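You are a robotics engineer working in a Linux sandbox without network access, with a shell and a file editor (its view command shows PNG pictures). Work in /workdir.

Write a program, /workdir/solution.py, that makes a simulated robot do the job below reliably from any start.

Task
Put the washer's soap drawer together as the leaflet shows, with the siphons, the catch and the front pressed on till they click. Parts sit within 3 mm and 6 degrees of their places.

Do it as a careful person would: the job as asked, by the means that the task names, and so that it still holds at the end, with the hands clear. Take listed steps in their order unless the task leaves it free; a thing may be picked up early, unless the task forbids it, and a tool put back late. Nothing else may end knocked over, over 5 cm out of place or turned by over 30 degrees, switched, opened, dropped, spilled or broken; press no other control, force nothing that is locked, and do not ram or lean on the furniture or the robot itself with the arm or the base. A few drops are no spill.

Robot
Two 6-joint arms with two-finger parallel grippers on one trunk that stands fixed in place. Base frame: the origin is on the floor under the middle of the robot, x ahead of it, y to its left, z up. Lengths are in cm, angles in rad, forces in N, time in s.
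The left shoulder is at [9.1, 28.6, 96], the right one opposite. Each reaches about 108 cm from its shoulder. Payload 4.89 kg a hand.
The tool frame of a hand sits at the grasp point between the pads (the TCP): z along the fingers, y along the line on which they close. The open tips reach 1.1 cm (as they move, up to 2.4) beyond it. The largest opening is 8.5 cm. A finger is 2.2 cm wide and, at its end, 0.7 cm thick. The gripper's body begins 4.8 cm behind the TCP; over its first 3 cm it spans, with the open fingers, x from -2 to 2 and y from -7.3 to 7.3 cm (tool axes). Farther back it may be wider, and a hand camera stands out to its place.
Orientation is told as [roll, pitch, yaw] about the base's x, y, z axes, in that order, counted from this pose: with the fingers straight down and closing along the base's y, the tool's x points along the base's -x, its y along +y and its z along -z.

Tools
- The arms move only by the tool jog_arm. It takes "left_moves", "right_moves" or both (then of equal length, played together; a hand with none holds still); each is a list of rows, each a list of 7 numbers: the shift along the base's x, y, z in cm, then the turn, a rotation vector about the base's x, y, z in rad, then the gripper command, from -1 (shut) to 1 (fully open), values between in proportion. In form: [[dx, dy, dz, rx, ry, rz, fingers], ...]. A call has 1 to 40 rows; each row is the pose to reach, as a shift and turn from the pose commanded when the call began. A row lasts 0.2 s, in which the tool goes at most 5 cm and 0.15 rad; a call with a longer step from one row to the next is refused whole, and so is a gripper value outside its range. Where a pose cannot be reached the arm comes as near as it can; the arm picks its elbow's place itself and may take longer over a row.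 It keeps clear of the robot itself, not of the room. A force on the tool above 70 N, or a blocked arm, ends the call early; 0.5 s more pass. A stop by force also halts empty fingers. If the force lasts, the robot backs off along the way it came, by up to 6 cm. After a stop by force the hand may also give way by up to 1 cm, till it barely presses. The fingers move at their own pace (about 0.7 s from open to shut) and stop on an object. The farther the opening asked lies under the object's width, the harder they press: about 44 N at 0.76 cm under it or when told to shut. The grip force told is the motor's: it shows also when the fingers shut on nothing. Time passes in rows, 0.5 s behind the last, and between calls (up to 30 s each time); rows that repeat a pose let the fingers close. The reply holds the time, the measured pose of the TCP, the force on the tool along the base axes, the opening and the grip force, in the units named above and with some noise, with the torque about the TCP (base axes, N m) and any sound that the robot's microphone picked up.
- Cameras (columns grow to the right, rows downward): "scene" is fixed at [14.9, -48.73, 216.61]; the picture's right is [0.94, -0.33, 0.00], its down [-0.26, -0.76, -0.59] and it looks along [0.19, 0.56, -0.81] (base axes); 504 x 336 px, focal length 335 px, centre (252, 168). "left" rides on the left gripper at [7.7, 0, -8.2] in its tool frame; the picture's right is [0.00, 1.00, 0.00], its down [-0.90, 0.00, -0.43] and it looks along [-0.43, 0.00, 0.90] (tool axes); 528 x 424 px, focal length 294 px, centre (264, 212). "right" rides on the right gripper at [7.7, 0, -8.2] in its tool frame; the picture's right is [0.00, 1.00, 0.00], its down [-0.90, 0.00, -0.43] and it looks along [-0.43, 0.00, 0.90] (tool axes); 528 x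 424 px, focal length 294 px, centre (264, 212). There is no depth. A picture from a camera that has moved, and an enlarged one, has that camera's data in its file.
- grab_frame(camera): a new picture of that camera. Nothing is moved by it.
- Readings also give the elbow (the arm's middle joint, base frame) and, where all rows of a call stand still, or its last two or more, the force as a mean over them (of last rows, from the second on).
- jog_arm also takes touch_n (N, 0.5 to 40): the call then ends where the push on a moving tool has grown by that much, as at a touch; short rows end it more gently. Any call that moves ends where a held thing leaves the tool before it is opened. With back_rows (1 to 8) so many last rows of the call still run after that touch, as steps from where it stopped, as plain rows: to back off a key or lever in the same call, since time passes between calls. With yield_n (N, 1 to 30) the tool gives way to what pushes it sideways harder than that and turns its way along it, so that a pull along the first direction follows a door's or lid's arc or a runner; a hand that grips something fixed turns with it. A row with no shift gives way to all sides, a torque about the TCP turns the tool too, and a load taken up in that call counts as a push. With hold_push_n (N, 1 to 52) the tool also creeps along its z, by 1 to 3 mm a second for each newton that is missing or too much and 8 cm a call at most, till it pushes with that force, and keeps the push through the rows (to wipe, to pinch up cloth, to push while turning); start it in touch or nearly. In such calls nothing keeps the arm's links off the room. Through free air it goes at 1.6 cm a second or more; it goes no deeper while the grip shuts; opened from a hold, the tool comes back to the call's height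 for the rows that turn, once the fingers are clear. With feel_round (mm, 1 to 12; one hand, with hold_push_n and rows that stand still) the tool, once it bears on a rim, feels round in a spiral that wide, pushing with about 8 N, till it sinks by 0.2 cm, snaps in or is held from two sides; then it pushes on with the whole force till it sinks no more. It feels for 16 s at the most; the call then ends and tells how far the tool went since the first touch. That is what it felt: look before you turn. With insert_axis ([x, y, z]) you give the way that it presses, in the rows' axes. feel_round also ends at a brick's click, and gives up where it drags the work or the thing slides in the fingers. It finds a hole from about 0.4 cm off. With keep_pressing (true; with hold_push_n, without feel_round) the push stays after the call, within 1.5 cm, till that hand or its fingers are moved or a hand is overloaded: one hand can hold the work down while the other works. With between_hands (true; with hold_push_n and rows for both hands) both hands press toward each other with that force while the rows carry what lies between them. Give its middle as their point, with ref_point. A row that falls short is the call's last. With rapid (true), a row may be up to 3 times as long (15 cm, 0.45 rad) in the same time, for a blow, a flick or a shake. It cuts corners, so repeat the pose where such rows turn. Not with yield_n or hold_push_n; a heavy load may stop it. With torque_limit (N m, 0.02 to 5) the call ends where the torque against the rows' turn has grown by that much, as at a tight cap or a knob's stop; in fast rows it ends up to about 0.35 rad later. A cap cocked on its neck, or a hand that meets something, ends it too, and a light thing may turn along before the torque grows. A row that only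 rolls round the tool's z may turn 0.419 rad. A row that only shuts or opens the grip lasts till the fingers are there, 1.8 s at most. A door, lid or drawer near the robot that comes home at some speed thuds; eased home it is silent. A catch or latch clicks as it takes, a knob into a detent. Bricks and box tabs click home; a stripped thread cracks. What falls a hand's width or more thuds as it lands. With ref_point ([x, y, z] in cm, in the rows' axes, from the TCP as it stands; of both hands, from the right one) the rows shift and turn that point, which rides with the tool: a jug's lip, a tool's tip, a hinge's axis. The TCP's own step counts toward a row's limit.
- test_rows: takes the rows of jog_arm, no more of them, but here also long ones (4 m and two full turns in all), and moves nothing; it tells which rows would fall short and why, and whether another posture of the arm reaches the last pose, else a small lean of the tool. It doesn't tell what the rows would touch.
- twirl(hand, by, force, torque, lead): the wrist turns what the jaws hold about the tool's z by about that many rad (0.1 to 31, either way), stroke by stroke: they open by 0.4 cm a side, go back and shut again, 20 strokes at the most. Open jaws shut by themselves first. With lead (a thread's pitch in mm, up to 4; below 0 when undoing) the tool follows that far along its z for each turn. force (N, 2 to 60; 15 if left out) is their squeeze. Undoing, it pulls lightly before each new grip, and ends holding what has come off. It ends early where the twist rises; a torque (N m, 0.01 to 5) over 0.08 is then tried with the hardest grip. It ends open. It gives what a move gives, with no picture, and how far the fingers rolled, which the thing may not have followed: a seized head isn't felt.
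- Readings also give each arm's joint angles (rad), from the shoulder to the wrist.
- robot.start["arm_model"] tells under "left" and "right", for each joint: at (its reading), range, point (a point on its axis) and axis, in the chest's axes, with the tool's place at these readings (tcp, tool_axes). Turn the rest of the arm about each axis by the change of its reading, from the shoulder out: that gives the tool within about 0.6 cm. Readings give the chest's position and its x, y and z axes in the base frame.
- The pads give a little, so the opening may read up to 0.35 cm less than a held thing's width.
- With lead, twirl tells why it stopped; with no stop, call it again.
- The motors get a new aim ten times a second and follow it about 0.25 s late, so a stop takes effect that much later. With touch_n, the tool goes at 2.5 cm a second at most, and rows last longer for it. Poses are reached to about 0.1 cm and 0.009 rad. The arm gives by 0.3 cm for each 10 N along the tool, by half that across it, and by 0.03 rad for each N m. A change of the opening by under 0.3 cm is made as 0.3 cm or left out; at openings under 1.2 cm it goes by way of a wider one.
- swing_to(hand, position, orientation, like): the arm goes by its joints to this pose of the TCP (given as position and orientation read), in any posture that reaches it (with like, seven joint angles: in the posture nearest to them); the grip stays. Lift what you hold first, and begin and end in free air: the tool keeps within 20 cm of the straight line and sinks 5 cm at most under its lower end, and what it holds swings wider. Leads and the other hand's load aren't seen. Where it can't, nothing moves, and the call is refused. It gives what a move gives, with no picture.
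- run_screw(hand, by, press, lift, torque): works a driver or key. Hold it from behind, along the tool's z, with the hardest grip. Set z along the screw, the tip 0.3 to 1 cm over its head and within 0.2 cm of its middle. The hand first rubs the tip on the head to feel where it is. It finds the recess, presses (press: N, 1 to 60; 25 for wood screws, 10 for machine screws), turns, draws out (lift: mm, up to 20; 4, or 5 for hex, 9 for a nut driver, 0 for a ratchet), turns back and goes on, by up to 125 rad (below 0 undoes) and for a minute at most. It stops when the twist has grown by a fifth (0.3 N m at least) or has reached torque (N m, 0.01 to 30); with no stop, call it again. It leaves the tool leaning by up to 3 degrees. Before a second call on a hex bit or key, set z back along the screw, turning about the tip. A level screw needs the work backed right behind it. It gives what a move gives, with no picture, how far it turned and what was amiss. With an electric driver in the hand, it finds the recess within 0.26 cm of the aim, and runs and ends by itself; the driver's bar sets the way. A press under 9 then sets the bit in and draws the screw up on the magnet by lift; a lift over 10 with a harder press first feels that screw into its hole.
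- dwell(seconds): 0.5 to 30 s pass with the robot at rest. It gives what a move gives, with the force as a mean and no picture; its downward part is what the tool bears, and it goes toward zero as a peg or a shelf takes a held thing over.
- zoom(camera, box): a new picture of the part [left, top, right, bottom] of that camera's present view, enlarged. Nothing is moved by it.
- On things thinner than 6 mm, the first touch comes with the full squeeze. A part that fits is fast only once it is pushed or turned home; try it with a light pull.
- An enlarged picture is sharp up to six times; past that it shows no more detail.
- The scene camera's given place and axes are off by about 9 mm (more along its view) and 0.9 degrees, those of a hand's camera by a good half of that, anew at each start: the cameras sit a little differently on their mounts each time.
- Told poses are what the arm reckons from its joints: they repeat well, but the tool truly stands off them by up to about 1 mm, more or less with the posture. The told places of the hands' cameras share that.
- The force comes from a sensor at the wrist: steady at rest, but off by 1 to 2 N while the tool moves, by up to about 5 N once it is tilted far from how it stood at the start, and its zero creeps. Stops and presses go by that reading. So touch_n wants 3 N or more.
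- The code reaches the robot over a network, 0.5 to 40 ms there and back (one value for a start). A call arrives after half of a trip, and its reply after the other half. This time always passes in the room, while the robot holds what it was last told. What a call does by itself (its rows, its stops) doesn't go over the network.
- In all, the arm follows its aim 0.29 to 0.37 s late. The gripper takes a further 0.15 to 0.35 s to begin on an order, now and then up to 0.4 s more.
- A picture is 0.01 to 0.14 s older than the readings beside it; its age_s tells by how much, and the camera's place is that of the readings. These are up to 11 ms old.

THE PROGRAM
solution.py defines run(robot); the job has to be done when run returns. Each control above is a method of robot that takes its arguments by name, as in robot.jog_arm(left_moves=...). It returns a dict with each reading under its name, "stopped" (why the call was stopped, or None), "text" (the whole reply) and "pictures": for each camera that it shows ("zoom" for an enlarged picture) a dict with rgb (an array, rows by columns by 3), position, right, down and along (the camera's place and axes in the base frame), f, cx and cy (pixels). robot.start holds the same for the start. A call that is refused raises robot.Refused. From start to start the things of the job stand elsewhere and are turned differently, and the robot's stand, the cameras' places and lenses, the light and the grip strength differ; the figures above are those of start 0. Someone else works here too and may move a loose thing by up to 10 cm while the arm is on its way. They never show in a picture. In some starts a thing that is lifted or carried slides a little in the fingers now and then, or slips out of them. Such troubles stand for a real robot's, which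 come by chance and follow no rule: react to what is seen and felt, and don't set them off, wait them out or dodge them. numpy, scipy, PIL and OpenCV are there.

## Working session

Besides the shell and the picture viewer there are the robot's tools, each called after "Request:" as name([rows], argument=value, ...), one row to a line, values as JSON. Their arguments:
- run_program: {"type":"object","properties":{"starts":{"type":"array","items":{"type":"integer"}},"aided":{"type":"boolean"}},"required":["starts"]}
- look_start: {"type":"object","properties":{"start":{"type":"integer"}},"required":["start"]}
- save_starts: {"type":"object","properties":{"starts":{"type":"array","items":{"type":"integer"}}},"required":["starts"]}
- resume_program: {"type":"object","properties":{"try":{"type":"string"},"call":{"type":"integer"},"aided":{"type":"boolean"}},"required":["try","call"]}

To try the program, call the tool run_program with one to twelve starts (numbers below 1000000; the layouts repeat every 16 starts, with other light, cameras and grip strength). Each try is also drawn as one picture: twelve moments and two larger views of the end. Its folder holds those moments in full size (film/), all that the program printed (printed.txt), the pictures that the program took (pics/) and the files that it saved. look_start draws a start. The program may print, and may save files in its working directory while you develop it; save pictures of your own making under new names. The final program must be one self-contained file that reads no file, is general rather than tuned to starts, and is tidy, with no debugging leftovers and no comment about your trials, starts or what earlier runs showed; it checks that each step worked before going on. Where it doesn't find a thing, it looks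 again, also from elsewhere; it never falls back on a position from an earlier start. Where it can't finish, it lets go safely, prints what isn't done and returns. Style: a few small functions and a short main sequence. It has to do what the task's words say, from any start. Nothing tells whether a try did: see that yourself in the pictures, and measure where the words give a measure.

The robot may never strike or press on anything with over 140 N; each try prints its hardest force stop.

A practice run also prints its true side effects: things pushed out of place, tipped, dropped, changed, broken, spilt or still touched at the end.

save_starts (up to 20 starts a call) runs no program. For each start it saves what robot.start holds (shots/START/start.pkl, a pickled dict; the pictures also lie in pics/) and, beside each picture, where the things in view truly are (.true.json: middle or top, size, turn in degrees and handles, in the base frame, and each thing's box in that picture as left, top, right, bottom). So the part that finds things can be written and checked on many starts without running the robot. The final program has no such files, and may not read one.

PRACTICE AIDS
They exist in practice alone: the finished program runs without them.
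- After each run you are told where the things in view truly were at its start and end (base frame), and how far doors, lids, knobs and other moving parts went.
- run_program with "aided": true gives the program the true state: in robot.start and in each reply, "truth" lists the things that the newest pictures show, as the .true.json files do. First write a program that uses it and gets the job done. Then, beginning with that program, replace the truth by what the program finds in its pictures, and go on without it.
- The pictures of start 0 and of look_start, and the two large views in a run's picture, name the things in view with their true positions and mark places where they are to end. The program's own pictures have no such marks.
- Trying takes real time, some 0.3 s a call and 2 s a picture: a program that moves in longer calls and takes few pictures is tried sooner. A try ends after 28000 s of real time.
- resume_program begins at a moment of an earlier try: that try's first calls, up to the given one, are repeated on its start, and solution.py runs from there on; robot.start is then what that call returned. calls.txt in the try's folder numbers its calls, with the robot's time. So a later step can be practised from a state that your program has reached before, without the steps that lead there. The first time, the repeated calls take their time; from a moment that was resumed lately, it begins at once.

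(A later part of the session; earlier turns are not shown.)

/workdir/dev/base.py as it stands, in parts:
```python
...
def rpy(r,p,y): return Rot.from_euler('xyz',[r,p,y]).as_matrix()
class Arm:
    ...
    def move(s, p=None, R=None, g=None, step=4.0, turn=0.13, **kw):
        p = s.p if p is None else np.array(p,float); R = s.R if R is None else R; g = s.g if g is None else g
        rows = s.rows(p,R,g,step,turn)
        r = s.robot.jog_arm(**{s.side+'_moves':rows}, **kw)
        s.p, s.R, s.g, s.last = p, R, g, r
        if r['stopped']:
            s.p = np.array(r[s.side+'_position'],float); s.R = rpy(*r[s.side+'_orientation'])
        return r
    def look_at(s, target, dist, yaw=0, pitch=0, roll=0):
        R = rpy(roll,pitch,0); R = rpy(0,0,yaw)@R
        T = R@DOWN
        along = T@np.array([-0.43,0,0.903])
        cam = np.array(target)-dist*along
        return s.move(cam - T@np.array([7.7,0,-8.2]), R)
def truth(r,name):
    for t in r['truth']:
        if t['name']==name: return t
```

Request:
run_program(starts=[1], aided=true)

```text
start 1: the program ran to its end; ended at 4 s after 6 calls; force stops 0; side effects: none; picture: runs/002_start1/film.png
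truly, at the start (base frame, cm): dispenser drawer tub middle [80.1, -8.5, 76.5], turned -83.0 degrees; orange gate middle [80.3, 28.0, 77.3], turned -117.0 degrees; teal baffle middle [75.7, 19.1, 77.3], turned -117.0 degrees; softener grille middle [68.7, -36.1, 75.7], turned -88.0 degrees; blue siphon middle [70.0, 33.2, 77.1], turned -117.0 degrees; green siphon middle [65.5, 24.3, 77.1], turned -117.0 degrees; release catch middle [69.1, -46.3, 75.2], turned -88.0 degrees; drawer front middle [78.8, -40.7, 77.8], turned -178.0 degrees; siphon tray middle [72.6, 26.2, 74.9], turned -117.0 degrees; drawer front tray middle [73.9, -40.9, 74.7], turned -88.0 degrees
truly, at the end (base frame, cm): dispenser drawer tub middle [80.1, -8.5, 76.5], turned -83.0 degrees; orange gate middle [80.3, 28.0, 77.3], turned -117.0 degrees; teal baffle middle [75.7, 19.1, 77.3], turned -117.0 degrees; softener grille middle [68.7, -36.1, 75.7], turned -88.0 degrees; blue siphon middle [70.0, 33.2, 77.1], turned -117.0 degrees; green siphon middle [65.5, 24.3, 77.1], turned -117.0 degrees; release catch middle [69.1, -46.3, 75.2], turned -88.0 degrees; drawer front middle [78.8, -40.7, 77.8], turned -178.0 degrees; drawer leaflet middle [102.0, -5.2, 87.3], turned -87.0 degrees; siphon tray middle [72.6, 26.2, 74.9], turned -117.0 degrees; drawer front tray middle [73.9, -40.9, 74.7], turned -88.0 degrees
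foot_top_z': [74.4, 80.2]}, {'name': 'softener grille', 'centre': [68.7, -36.1, 75.7], 'size': [5.9, 4.4, 2.6], 'yaw': -88.0, 'tilt': 0, 'foot_top_z': [74.4, 77.0]}, {'name': 'blue siphon', 'centre': [70.0, 33.2, 77.1], 'size': [2.4, 2.4, 5.4], 'yaw': -117.0, 'tilt': 0, 'foot_top_z': [74.4, 79.8]}, {'name': 'green siphon', 'centre': [65.5, 24.3, 77.1], 'size': [2.7, 2.7, 5.4], 'yaw': -117.0, 'tilt': 0, 'foot_top_z': [74.4, 79.8]}, {'name': 'release catch', 'centre': [69.1, -46.3, 75.2], 'size': [4.8, 1.9, 1.6], 'yaw': -88.0, 'tilt': 0, 'foot_top_z': [74.4, 76.0]}, {'name': 'drawer front', 'centre': [78.8, -40.7, 77.8], 'size': [3.1, 17.0, 6.8], 'yaw': -178.0, 'tilt': 0, 'foot_top_z': [74.4, 81.2]}, {'name': 'siphon tray', 'centre': [72.6, 26.2, 74.9], 'size': [22.0, 24.0, 1.8], 'yaw': -117.0, 'tilt': 0, 'foot_top_z': [74.0, 75.8]}, {'name': 'drawer front tray', 'centre': [73.9, -40.9, 74.7], 'size': [22.0, 24.0, 1.4], 'yaw': -88.0, 'tilt': 0, 'foot_top_z': [74.0, 75.4]}]
time: 1.6
left_position: [58.33, 23.32, 108.97]
left_orientation: [0.0, 0.0, 0.0]
left_ft_force: [0.2, -0.3, 0.3]
left_torque: [0.04, 0.04, 0.02]
left_grip_width: 8.51
left_grip_force: 0.1
left_joint angles: [0.099, 0.12, 0.0, 1.58, 1.7, 1.571, 0.099]
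left_elbow: [11.02, 40.82, 138.2]
right_position: [72.05, -8.5, 108.05]
right_orientation: [0.0, -0.593, -0.003]
right_ft_force: [-0.5, -0.4, -1.2]
right_torque: [0.05, -0.13, 0.06]
right_grip_width: 8.51
right_grip_force: 0.1
right_joint angles: [0.353, 0.37, 0.0, 1.534, 2.468, 1.766, 0.298]
right_elbow: [20.21, -36.0, 135.59]
right joints allow a turn about the tool's z of: [2.618, -3.316]
chest position: [-0.02, 0.0, 96.0]
chest axes: [[1.0, 0.0001, 0.0001], [-0.0001, 1.0, 0.0], [-0.0001, 0.0, 1.0]] dict_keys(['stopped', 'text', 'time', 'left_position', 'left_orientation', 'left_ft_force', 'left_torque', 'left_grip_width', 'left_grip_force', 'left_joint angles', 'left_elbow', 'right_position', 'right_orientation', 'right_ft_force', 'right_torque', 'right_grip_width', 'right_grip_force', 'right_joint angles', 'right_elbow', "right joints allow a turn about the tool's z of", 'chest position', 'chest axes', 'truth', 'pictures']) dict_keys([])
taken
2.00 times; it has an f, cx and cy of its own {'position': array([ 61.01,  -8.48, 110.43]), 'right': array([0.0033, 1.    , 0.0016]), 'down': array([ 0.5054, -0.003 ,  0.8629]), 'along': array([ 0.8629, -0.002 , -0.5054]), 'f': 587.8, 'cx': 264.0, 'cy': 324.0, 'age_s': 0.028, 'rgb': (424, 528, 3)}
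```

```bash
cd /workdir; ls -R runs/002_start1; head -c 300 runs/002_start1/printed.txt; cat runs/002_start1/calls.txt; cat runs/002_start1/pics/*true.json | head -c 1500
```

```text
runs/002_start1:
calls.txt
film
film.png
pics
printed.txt
solution.py

runs/002_start1/film:
00_0s.png
01_0s.png
02_0s.png
03_0s.png
04_0s.png
05_0s.png
06_4s.png
07_4s.png
08_4s.png
09_4s.png
10_4s.png
11_4s.png

runs/002_start1/pics:
000_left.json
000_left.png
000_right.json
000_right.png
000_scene.json
000_scene.png
002_right.json
002_right.png
003_zoom.json
003_zoom.png
004_zoom.json
004_zoom.png
006_right.json
006_right.png
/workdir/runs/002_start1 ['.link', 'solution.py', 'printed.txt', 'pics'] True
[{'name': 'dispenser drawer tub', 'centre': [80.1, -8.5, 76.5], 'size': [24.8, 14.7, 5.1], 'yaw': -83.0, 'tilt': 0, 'foot_top_z': [74.0, 79.1]}, {'name': 'orange gate', 'centre': [80.3, 28.0, 77.3], 'size': [1.2, 4.4, 5.8]1 1.6 s jog_arm
2 1.6 s grab_frame
3 1.7 s zoom
4 1.7 s zoom
5 3.8 s jog_arm
6 3.8 s grab_framecat: 'runs/002_start1/pics/*true.json': No such file or directory
```

View /workdir/runs/002_start1/pics/002_right.png

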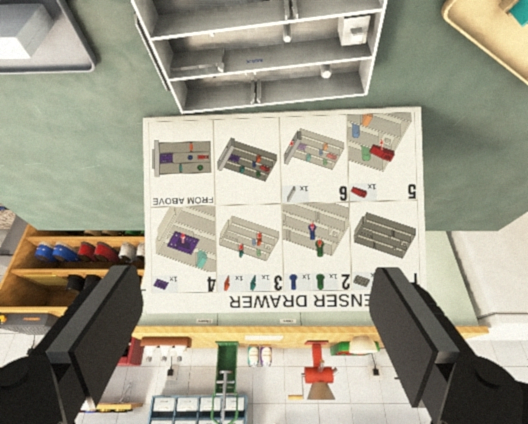

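View /workdir/runs/002_start1/pics/006_right.png

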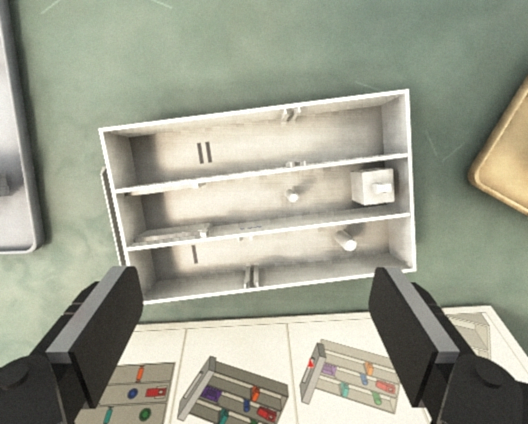

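View /workdir/runs/002_start1/film.png

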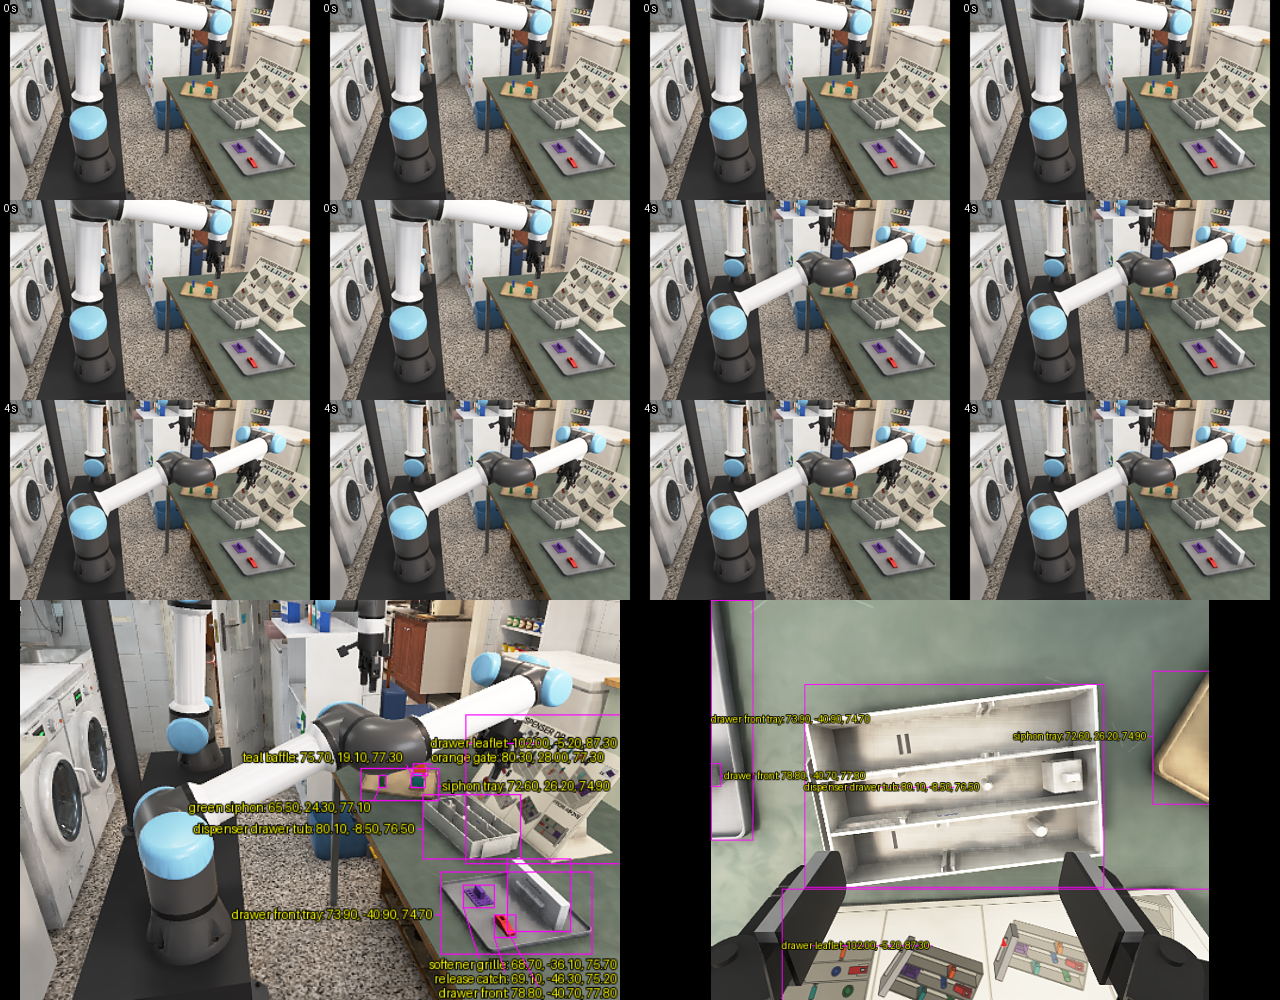

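```bash
cd /workdir; cat dev/base.py > solution.py; cat >> solution.py <<'EOF'
def proj(pic,P):
    d=np.array(P)-pic['position']; z=d@pic['along']
    return np.array([pic['cx']+pic['f']*(d@pic['right'])/z, pic['cy']+pic['f']*(d@pic['down'])/z])
def zoom_at(robot,cam,c,k):
    w,h=528/k,424/k
    x0=min(max(c[0]-w/2,0),528-w); y0=min(max(c[1]-h/2,0),424-h)
    return robot.zoom(camera=cam,box=[float(x0),float(y0),float(x0+w),float(y0+h)])
def run(robot):
    L, Rt = Arm(robot,'left'), Arm(robot,'right')
    tub = np.array(truth(robot.start,'dispenser drawer tub')['centre'])
    r = Rt.move([tub[0]-8, tub[1], 108], rpy(0,-0.6,0))
    for c in [(384,250),(316,250),(250,250),(182,250),(380,158),(314,158),(248,158),(182,160)]:
        zoom_at(robot,'right',c,4.4)
EOF
```

```text
(no output)
```

Request:
run_program(starts=[1], aided=true)

```text
start 1: the program ran to its end; ended at 2 s after 9 calls; force stops 0; side effects: none; picture: runs/003_start1/film.png
truly, at the start (base frame, cm): dispenser drawer tub middle [80.1, -8.5, 76.5], turned -83.0 degrees; orange gate middle [80.3, 28.0, 77.3], turned -117.0 degrees; teal baffle middle [75.7, 19.1, 77.3], turned -117.0 degrees; softener grille middle [68.7, -36.1, 75.7], turned -88.0 degrees; blue siphon middle [70.0, 33.2, 77.1], turned -117.0 degrees; green siphon middle [65.5, 24.3, 77.1], turned -117.0 degrees; release catch middle [69.1, -46.3, 75.2], turned -88.0 degrees; drawer front middle [78.8, -40.7, 77.8], turned -178.0 degrees; siphon tray middle [72.6, 26.2, 74.9], turned -117.0 degrees; drawer front tray middle [73.9, -40.9, 74.7], turned -88.0 degrees
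truly, at the end (base frame, cm): dispenser drawer tub middle [80.1, -8.5, 76.5], turned -83.0 degrees; orange gate middle [80.3, 28.0, 77.3], turned -117.0 degrees; teal baffle middle [75.7, 19.1, 77.3], turned -117.0 degrees; softener grille middle [68.7, -36.1, 75.7], turned -88.0 degrees; blue siphon middle [70.0, 33.2, 77.1], turned -117.0 degrees; green siphon middle [65.5, 24.3, 77.1], turned -117.0 degrees; release catch middle [69.1, -46.3, 75.2], turned -88.0 degrees; drawer front middle [78.8, -40.7, 77.8], turned -178.0 degrees; siphon tray middle [72.6, 26.2, 74.9], turned -117.0 degrees; drawer leaflet middle [102.0, -5.2, 87.3], turned -87.0 degrees
```

```bash
cd /workdir; cat > dev/mont.py <<'EOF'
import sys
from PIL import Image, ImageDraw
def mont(files,out,cols=4,rot=0,scale=1.0):
    ims=[Image.open(f).convert('RGB') if isinstance(f,str) else Image.fromarray(f) for f in files]
    if rot: ims=[i.rotate(rot,expand=True) for i in ims]
    if scale!=1: ims=[i.resize((int(i.width*scale),int(i.height*scale)),Image.LANCZOS) for i in ims]
    w=max(i.width for i in ims); h=max(i.height for i in ims)
    rows=(len(ims)+cols-1)//cols
    W=Image.new('RGB',(w*cols,h*rows))
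    for k,i in enumerate(ims):
        W.paste(i,(w*(k%cols),h*(k//cols)))
        if isinstance(files[k],str): ImageDraw.Draw(W).text((w*(k%cols)+3,h*(k//cols)+3),'/'.join(files[k].split('/')[-3::2]),fill=(255,0,255))
    W.save(out)
if __name__=='__main__':
    mont(sys.argv[5:],sys.argv[1],int(sys.argv[2]),int(sys.argv[3]),float(sys.argv[4]))
EOF
python3 dev/mont.py /tmp/m.png 2 180 1.6 runs/003_start1/pics/00[2-5]_zoom.png; python3 dev/mont.py /tmp/m2.png 2 180 1.6 runs/003_start1/pics/00[6-9]_zoom.png
```

```text
(no output)
```

View /tmp/m.png

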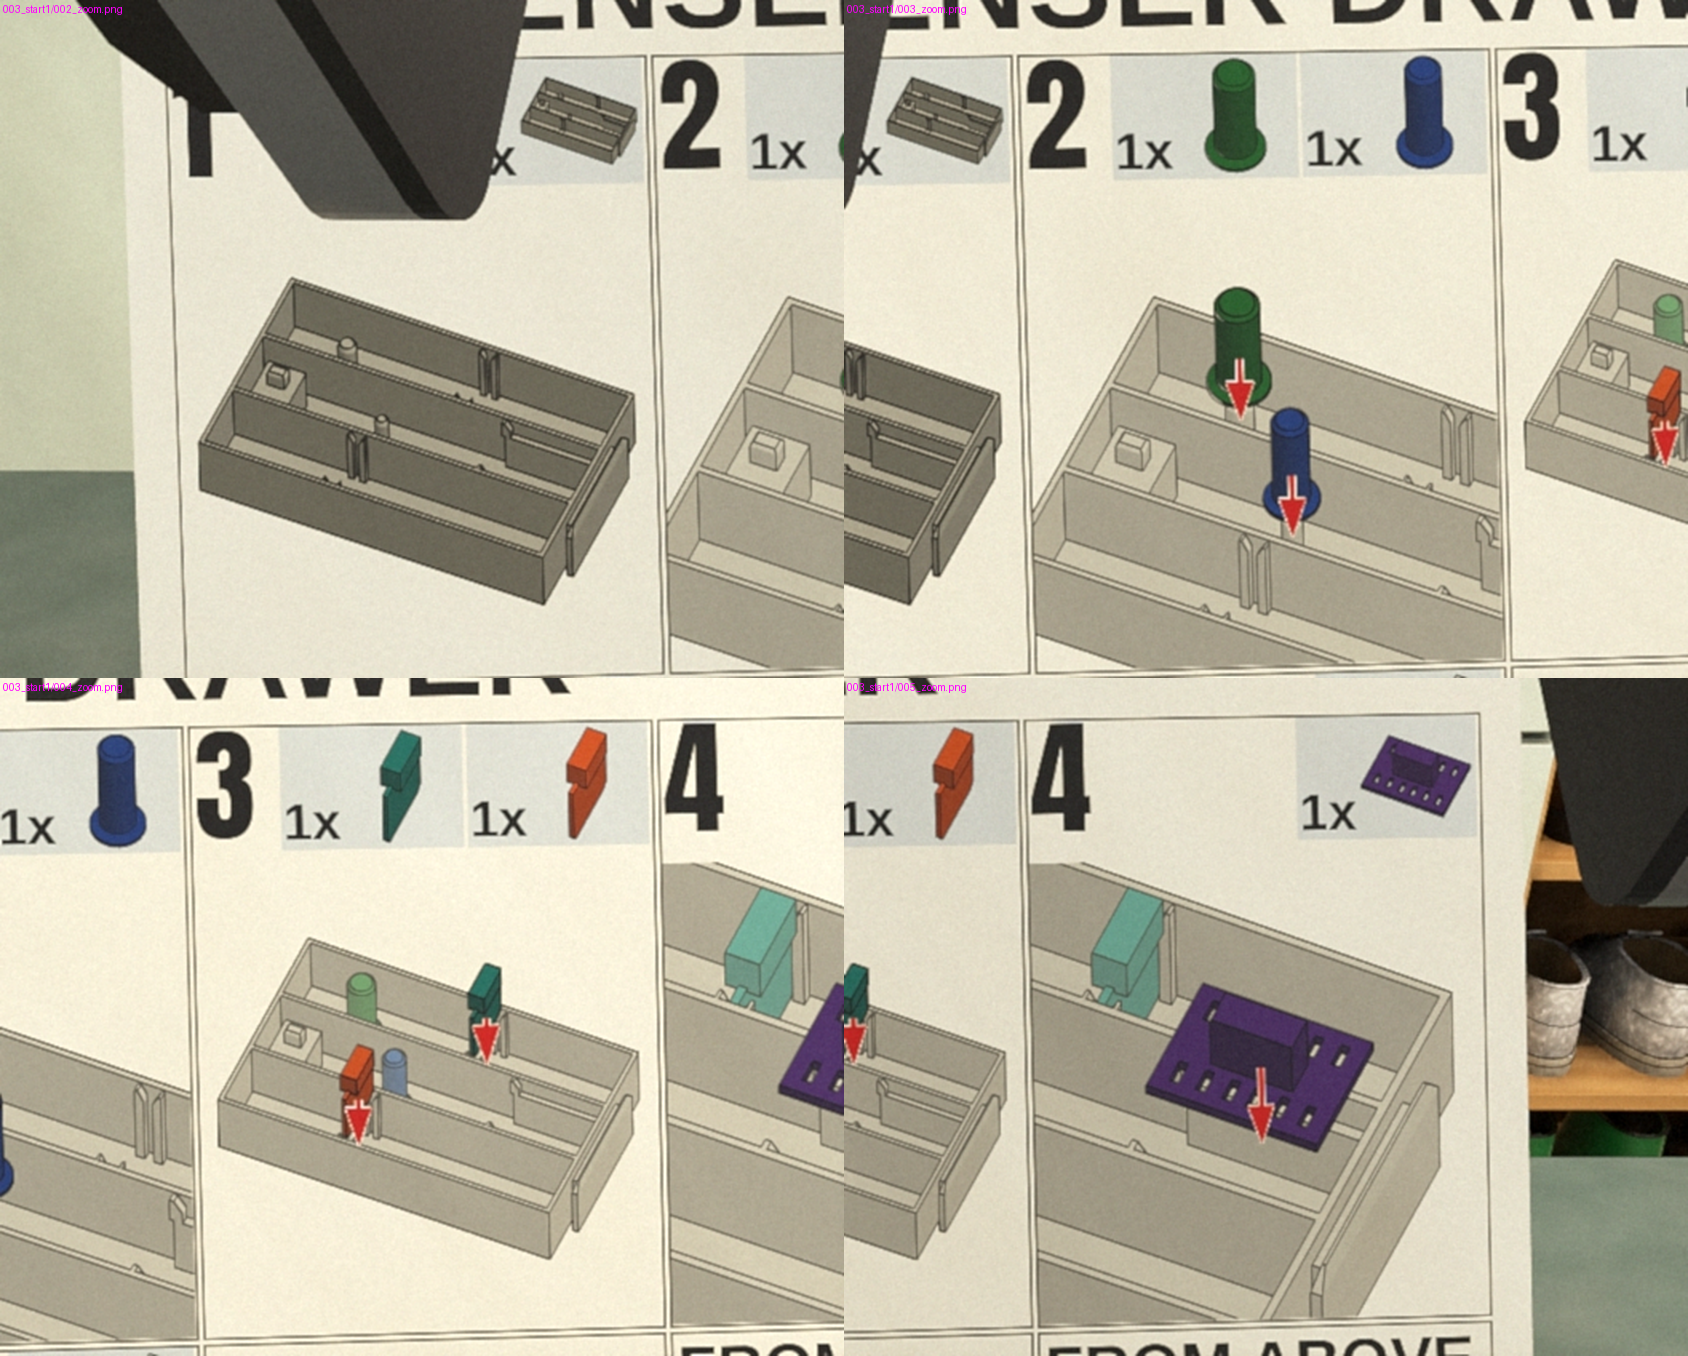

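View /tmp/m2.png

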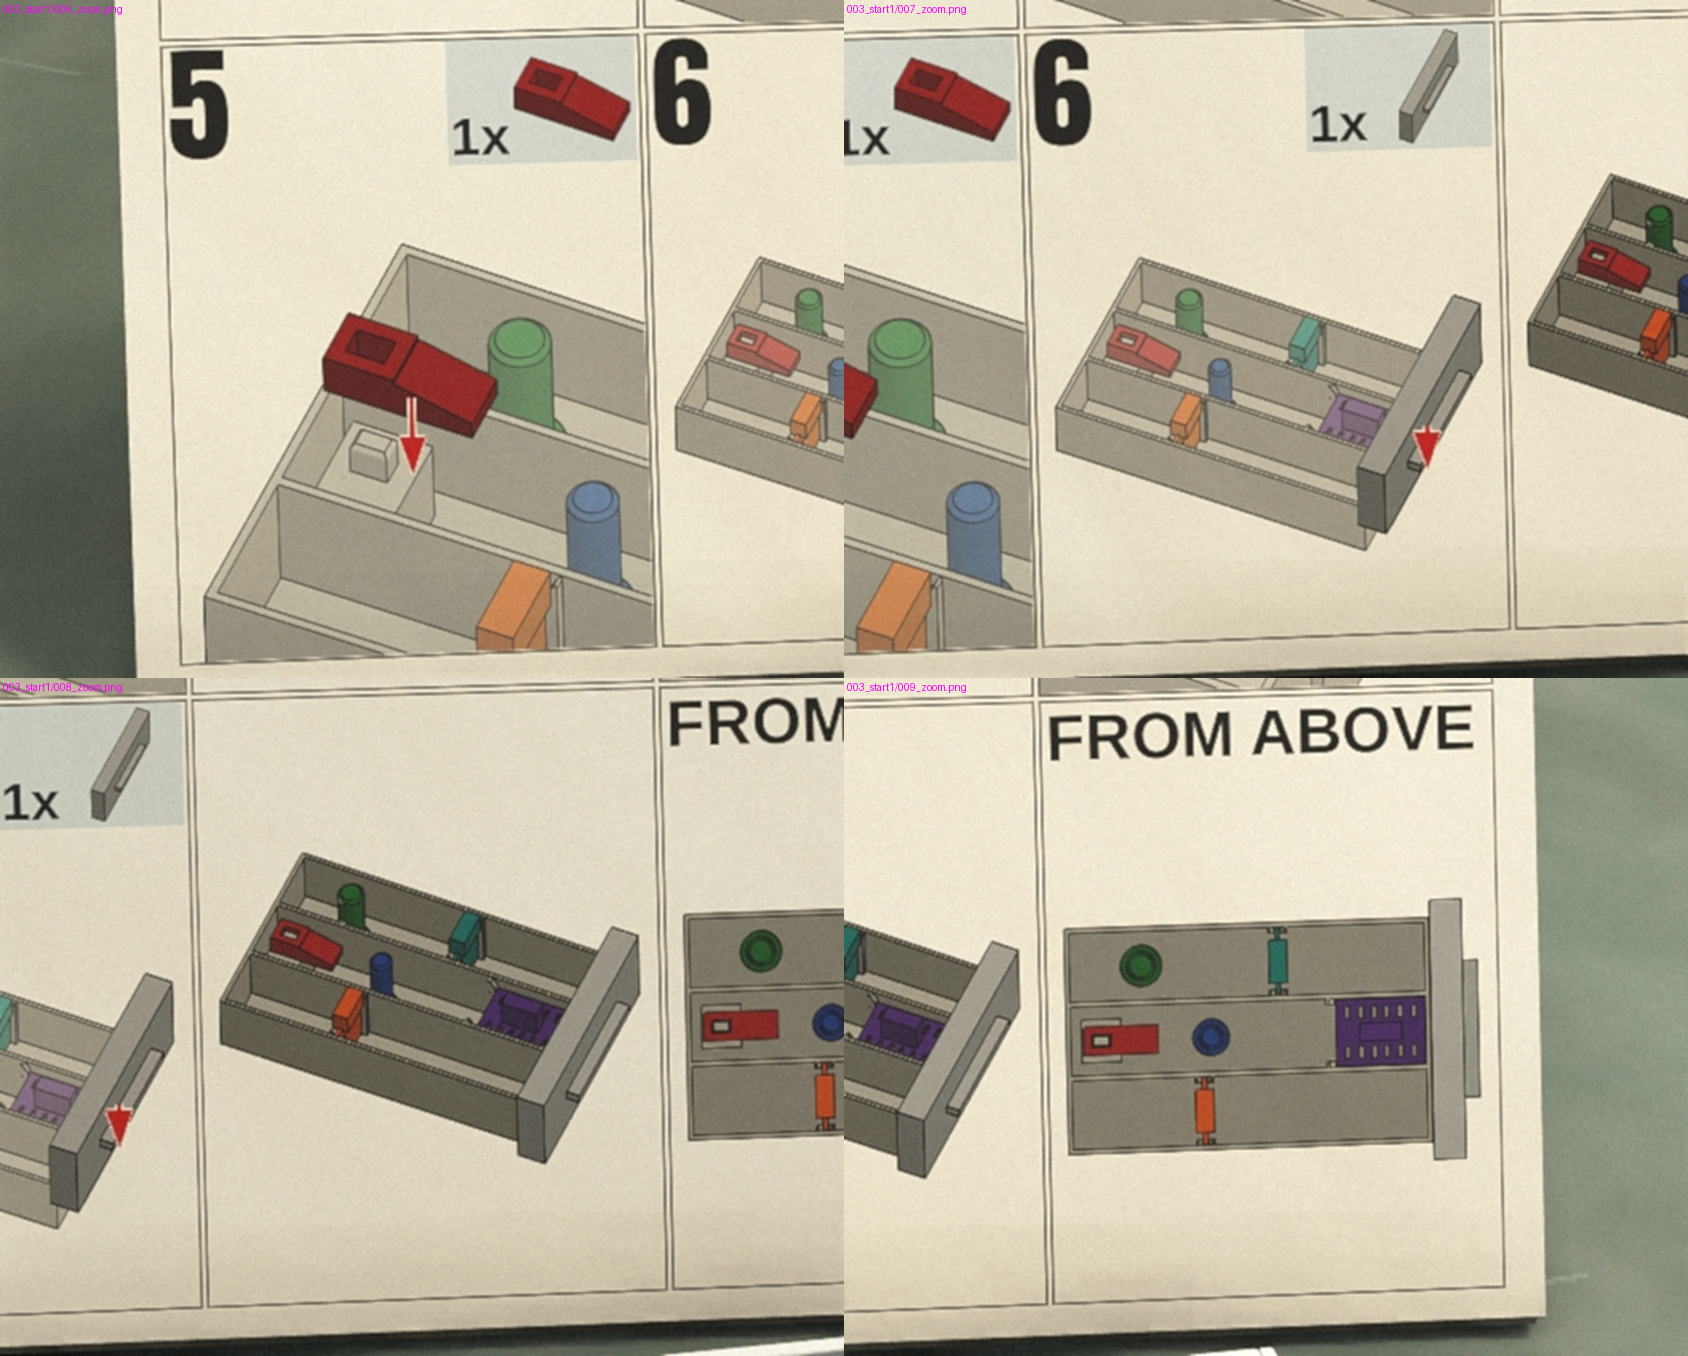

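```bash
cd /workdir; cat >> dev/base.py <<'EOF'
def proj(pic,P):
    d=np.array(P)-pic['position']; z=d@pic['along']
    return np.array([pic['cx']+pic['f']*(d@pic['right'])/z, pic['cy']+pic['f']*(d@pic['down'])/z])
def zoom_at(robot,cam,c,k):
    w,h=528/k,424/k
    x0=min(max(c[0]-w/2,0),528-w); y0=min(max(c[1]-h/2,0),424-h)
    return robot.zoom(camera=cam,box=[float(x0),float(y0),float(x0+w),float(y0+h)])
EOF
cat dev/base.py > solution.py; cat >> solution.py <<'EOF'
def run(robot):
    L, Rt = Arm(robot,'left'), Arm(robot,'right')
    T={t['name']:t for t in robot.start['truth']}
    def views(A,c,dist,poses,k,pts=None):
        for yaw,pitch in poses:
            A.move(A.p+[0,0,6])
            r=A.look_at(c,dist,yaw=yaw,pitch=pitch)
            print(A.side,yaw,pitch,r['stopped'],r[A.side+'_position'],A.p.round(2))
            pic=robot.grab_frame(camera=A.side)['pictures'][A.side]
            for P in (pts or [c]):
                zoom_at(robot,A.side,proj(pic,P),k)
    c=np.array(T['drawer front']['centre'])
    pts=[T[n]['centre'] for n in ('drawer front',)]
    views(Rt,c,26,[(0,0.43),(0,-0.4),(1.57,0),(2.6,-0.2),(-1.57,0)],1.8)
    c=(np.array(T['softener grille']['centre'])+T['release catch']['centre'])/2
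    pts=[T[n]['centre'] for n in ('softener grille','release catch')]
    views(Rt,c,24,[(0,0.43),(0,-0.5),(1.57,-0.3)],4.5,pts)
    c=np.array(T['siphon tray']['centre'])+[0,0,2]
    pts=[T[n]['centre'] for n in ('green siphon','blue siphon','teal baffle','orange gate')]
    views(L,c,26,[(-0.47,0.43),(-0.47,-0.5),(-2.04,-0.5)],4,pts)
EOF
```

```text
(no output)
```

Request:
run_program(starts=[1], aided=true)

```text
start 1: the program ran to its end; ended at 36 s after 56 calls; force stops 0; side effects: none; picture: runs/004_start1/film.png
truly, at the start (base frame, cm): dispenser drawer tub middle [80.1, -8.5, 76.5], turned -83.0 degrees; orange gate middle [80.3, 28.0, 77.3], turned -117.0 degrees; teal baffle middle [75.7, 19.1, 77.3], turned -117.0 degrees; softener grille middle [68.7, -36.1, 75.7], turned -88.0 degrees; blue siphon middle [70.0, 33.2, 77.1], turned -117.0 degrees; green siphon middle [65.5, 24.3, 77.1], turned -117.0 degrees; release catch middle [69.1, -46.3, 75.2], turned -88.0 degrees; drawer front middle [78.8, -40.7, 77.8], turned -178.0 degrees; siphon tray middle [72.6, 26.2, 74.9], turned -117.0 degrees; drawer front tray middle [73.9, -40.9, 74.7], turned -88.0 degrees
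truly, at the end (base frame, cm): dispenser drawer tub middle [80.1, -8.5, 76.5], turned -83.0 degrees; orange gate middle [80.3, 28.0, 77.3], turned -117.0 degrees; teal baffle middle [75.7, 19.1, 77.3], turned -117.0 degrees; softener grille middle [68.7, -36.1, 75.7], turned -88.0 degrees; blue siphon middle [70.0, 33.2, 77.1], turned -117.0 degrees; green siphon middle [65.5, 24.3, 77.1], turned -117.0 degrees; release catch middle [69.1, -46.3, 75.2], turned -88.0 degrees; drawer front middle [78.8, -40.7, 77.8], turned -178.0 degrees; siphon tray middle [72.6, 26.2, 74.9], turned -117.0 degrees; drawer front tray middle [73.9, -40.9, 74.7], turned -88.0 degrees
right 0 0.43 None [82.01, -40.61, 93.24] [ 82.01 -40.7   93.14]
right 0 -0.4 None [69.66, -40.73, 90.52] [ 69.65 -40.7   90.52]
right 1.57 0 None [78.77, -44.22, 93.06] [ 78.8  -44.18  93.08]
right 2.6 -0.2 None [84.31, -43.99, 92.12] [ 84.32 -44.02  92.08]
right -1.57 0 None [83.65, -43.12, 97.47] [ 78.8  -37.22  93.08]
right 0 0.43 None [83.68, -43.05, 103.47] [ 72.13 -41.2   88.79]
right 0 -0.5 None [81.44, -42.84, 107.68] [ 60.14 -41.2   86.02]
right 1.57 -0.3 None [81.42, -42.8, 113.72] [ 68.89 -47.68  87.55]
left -0.47 0.43 None [75.48, 24.74, 92.19] [75.46 24.75 92.24]
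left -0.47 -0.5 None [63.3, 30.91, 88.59] [63.35 30.9  88.64]
left -2.04 -0.5 None [77.24, 35.45, 88.65] [77.29 35.46 88.64]
```

```bash
cd /workdir; ls runs/004_start1/pics/*.png | xargs -n1 basename | tr '\n' ' '; python3 dev/mont.py /tmp/m.png 2 180 1.6 $(ls runs/004_start1/pics/*zoom.png | head -4); python3 dev/mont.py /tmp/m2.png 4 180 0.9 $(ls runs/004_start1/pics/*zoom.png | tail -12)
```

```text
000_left.png 000_right.png 000_scene.png 003_right.png 004_zoom.png 008_right.png 009_zoom.png 013_right.png 014_zoom.png 017_right.png 018_zoom.png 022_right.png 023_zoom.png 026_right.png 027_zoom.png 028_zoom.png 031_right.png 032_zoom.png 033_zoom.png 037_right.png 038_zoom.png 039_zoom.png 042_left.png 043_zoom.png 044_zoom.png 045_zoom.png 046_zoom.png 050_left.png 051_zoom.png 052_zoom.png 053_zoom.png 054_zoom.png 058_left.png 059_zoom.png 060_zoom.png 061_zoom.png 062_zoom.png 
```

View /tmp/m.png

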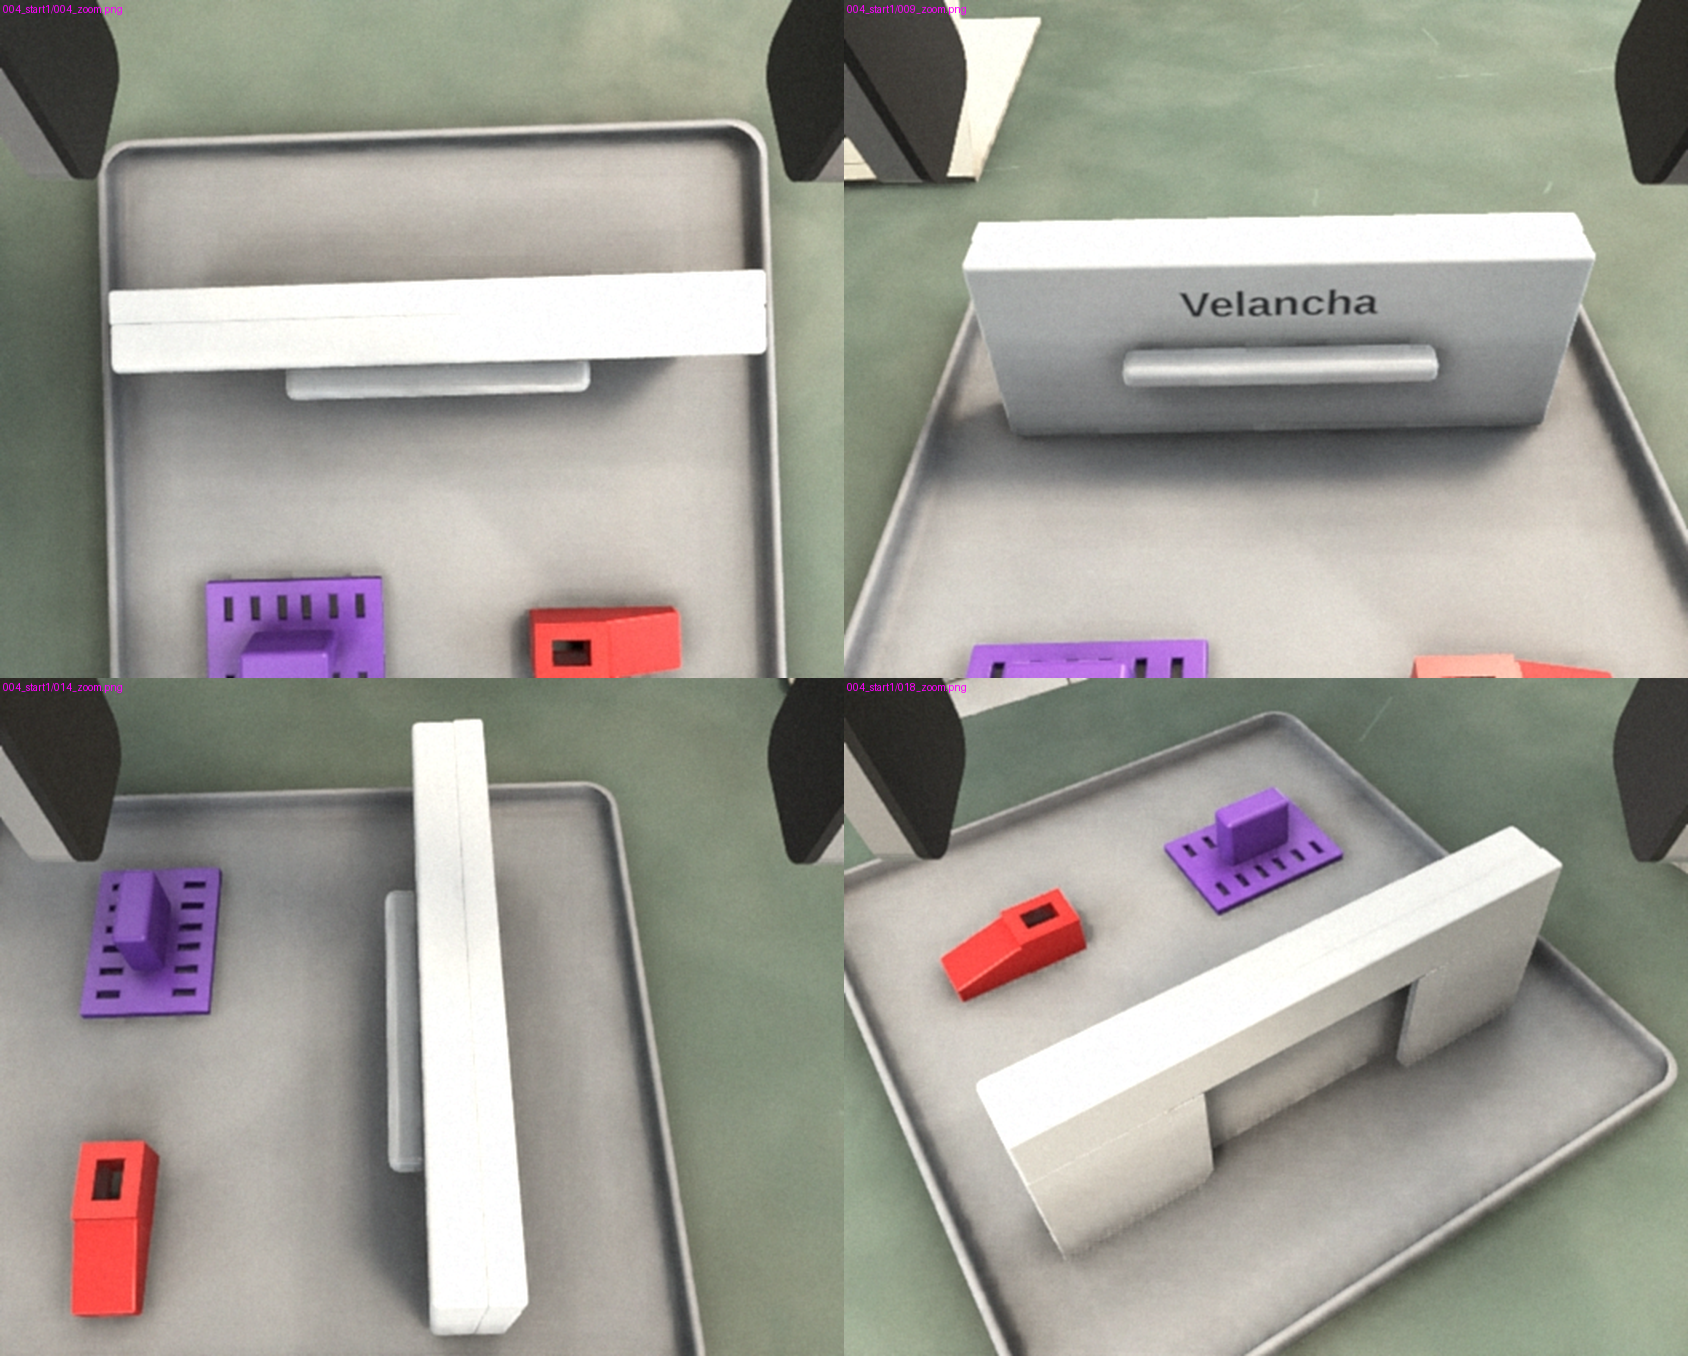

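View /tmp/m2.png

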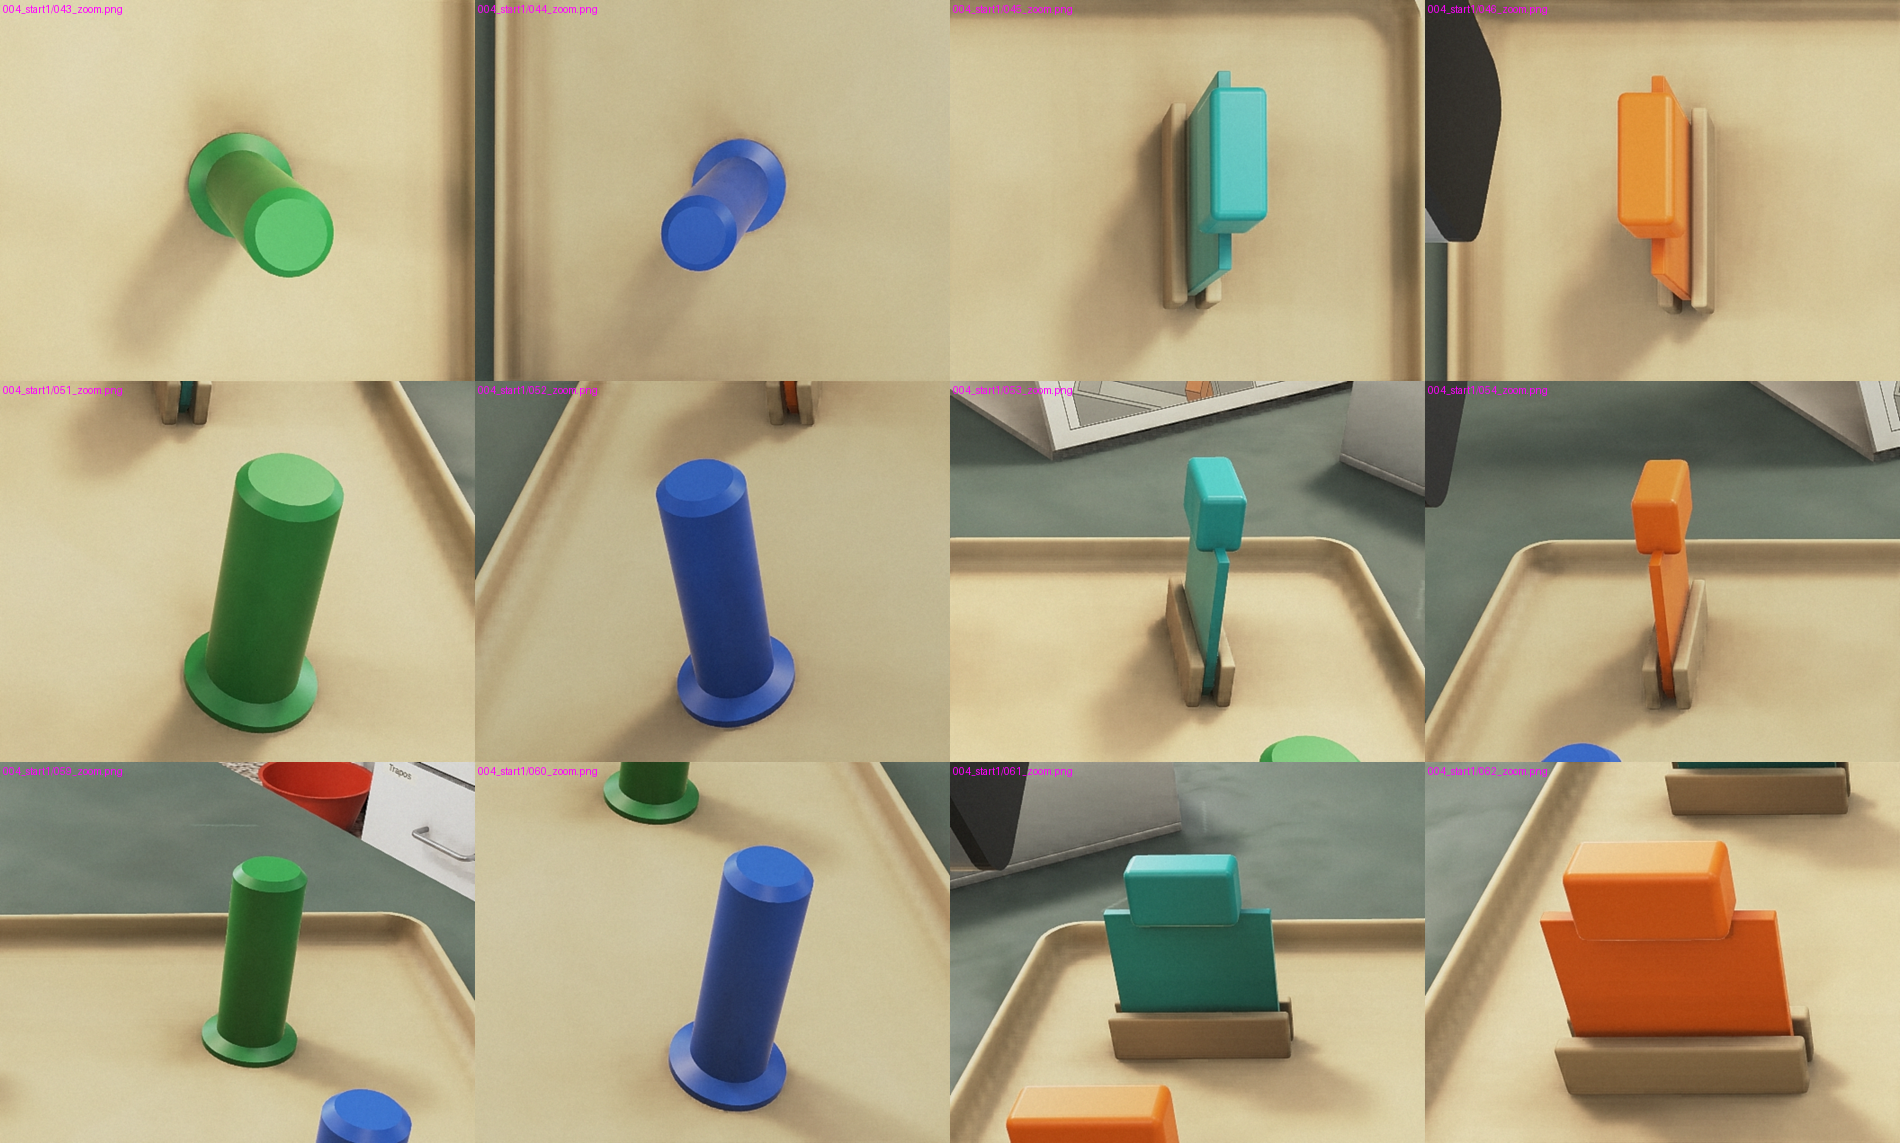

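```bash
cd /workdir; cat dev/base.py > solution.py; cat >> solution.py <<'EOF'
def run(robot):
    L, Rt = Arm(robot,'left'), Arm(robot,'right')
    T={t['name']:t for t in robot.start['truth']}
    tub=T['dispenser drawer tub']; a=np.radians(tub['yaw']); c0=np.array(tub['centre']); c0[2]=74
    W=lambda x,y,z: c0+rpy(0,0,a)@[x,y,z]
    L.move(L.p+[0,15,0])
    pts=[W(-10,0,4),W(-7,4.8,3),W(-3,0,3),W(-3,-4.8,3),W(2,4.8,3),W(6,0,3),W(11,0,3),W(11.5,-5,3),W(11.5,5,3),W(-11,-5.5,4),W(-11,5.5,4)]
    A=Rt
    for yaw,pitch,dist,c in [(0,0.3,27,W(0,0,3)),(0,-0.3,27,W(0,0,3)),(1.57,0,25,W(3,0,3)),(1.57,-0.5,25,W(5,0,3)),(0.0,0,40,W(0,0,3)),(-1.45,0,25,W(-3,0,3))]:
        A.move(A.p+[0,0,4])
        r=A.look_at(c,dist,yaw=yaw+a+np.pi/2,pitch=pitch)
        print(A.side,yaw,pitch,r['stopped'],r[A.side+'_position'],A.p.round(2))
        pic=robot.grab_frame(camera=A.side)['pictures'][A.side]
        if dist>30: continue
        for P in pts:
            zoom_at(robot,A.side,proj(pic,P),4.5)
    c=(np.array(T['softener grille']['centre'])+T['release catch']['centre'])/2
    A.move(c+[0,0,25],np.eye(3))
    pts=[T[n]['centre'] for n in ('softener grille','release catch')]
    for yaw,pitch in [(0,0.43),(0,-0.5),(1.57,-0.3)]:
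        A.move(A.p+[0,0,4])
        r=A.look_at(c,24,yaw=yaw,pitch=pitch)
        pic=robot.grab_frame(camera=A.side)['pictures'][A.side]
        for P in pts:
            zoom_at(robot,A.side,proj(pic,P),4.5)
EOF
```

```text
(no output)
```

Request:
run_program(starts=[1], aided=true)

```text
start 1: the program ran to its end; ended at 37 s after 90 calls; force stops 0; side effects: none; picture: runs/005_start1/film.png
truly, at the start (base frame, cm): dispenser drawer tub middle [80.1, -8.5, 76.5], turned -83.0 degrees; orange gate middle [80.3, 28.0, 77.3], turned -117.0 degrees; teal baffle middle [75.7, 19.1, 77.3], turned -117.0 degrees; softener grille middle [68.7, -36.1, 75.7], turned -88.0 degrees; blue siphon middle [70.0, 33.2, 77.1], turned -117.0 degrees; green siphon middle [65.5, 24.3, 77.1], turned -117.0 degrees; release catch middle [69.1, -46.3, 75.2], turned -88.0 degrees; drawer front middle [78.8, -40.7, 77.8], turned -178.0 degrees; siphon tray middle [72.6, 26.2, 74.9], turned -117.0 degrees; drawer front tray middle [73.9, -40.9, 74.7], turned -88.0 degrees
truly, at the end (base frame, cm): dispenser drawer tub middle [80.1, -8.5, 76.5], turned -83.0 degrees; orange gate middle [80.3, 28.0, 77.3], turned -117.0 degrees; teal baffle middle [75.7, 19.1, 77.3], turned -117.0 degrees; softener grille middle [68.7, -36.1, 75.7], turned -88.0 degrees; blue siphon middle [70.0, 33.2, 77.1], turned -117.0 degrees; green siphon middle [65.5, 24.3, 77.1], turned -117.0 degrees; release catch middle [69.1, -46.3, 75.2], turned -88.0 degrees; drawer front middle [78.8, -40.7, 77.8], turned -178.0 degrees; drawer front tray middle [73.9, -40.9, 74.7], turned -88.0 degrees; siphon tray middle [72.6, 26.2, 74.9], turned -117.0 degrees
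right 0 0.3 None [80.93, -8.43, 93.47] [81.14 -8.37 93.61]
right 0 -0.3 None [71.35, -9.64, 87.23] [71.65 -9.54 91.3 ]
right 1.57 0 None [80.59, -14.62, 87.3] [ 80.83 -14.51  91.38]
right 1.57 -0.5 None [81.7, -22.92, 84.14] [ 81.87 -22.96  88.15]
right 0.0 0 None [70.5, -9.73, 100.86] [ 70.67  -9.66 104.92]
right -1.45 0 None [78.85, -2.66, 87.33] [79.   -2.56 91.38]
```

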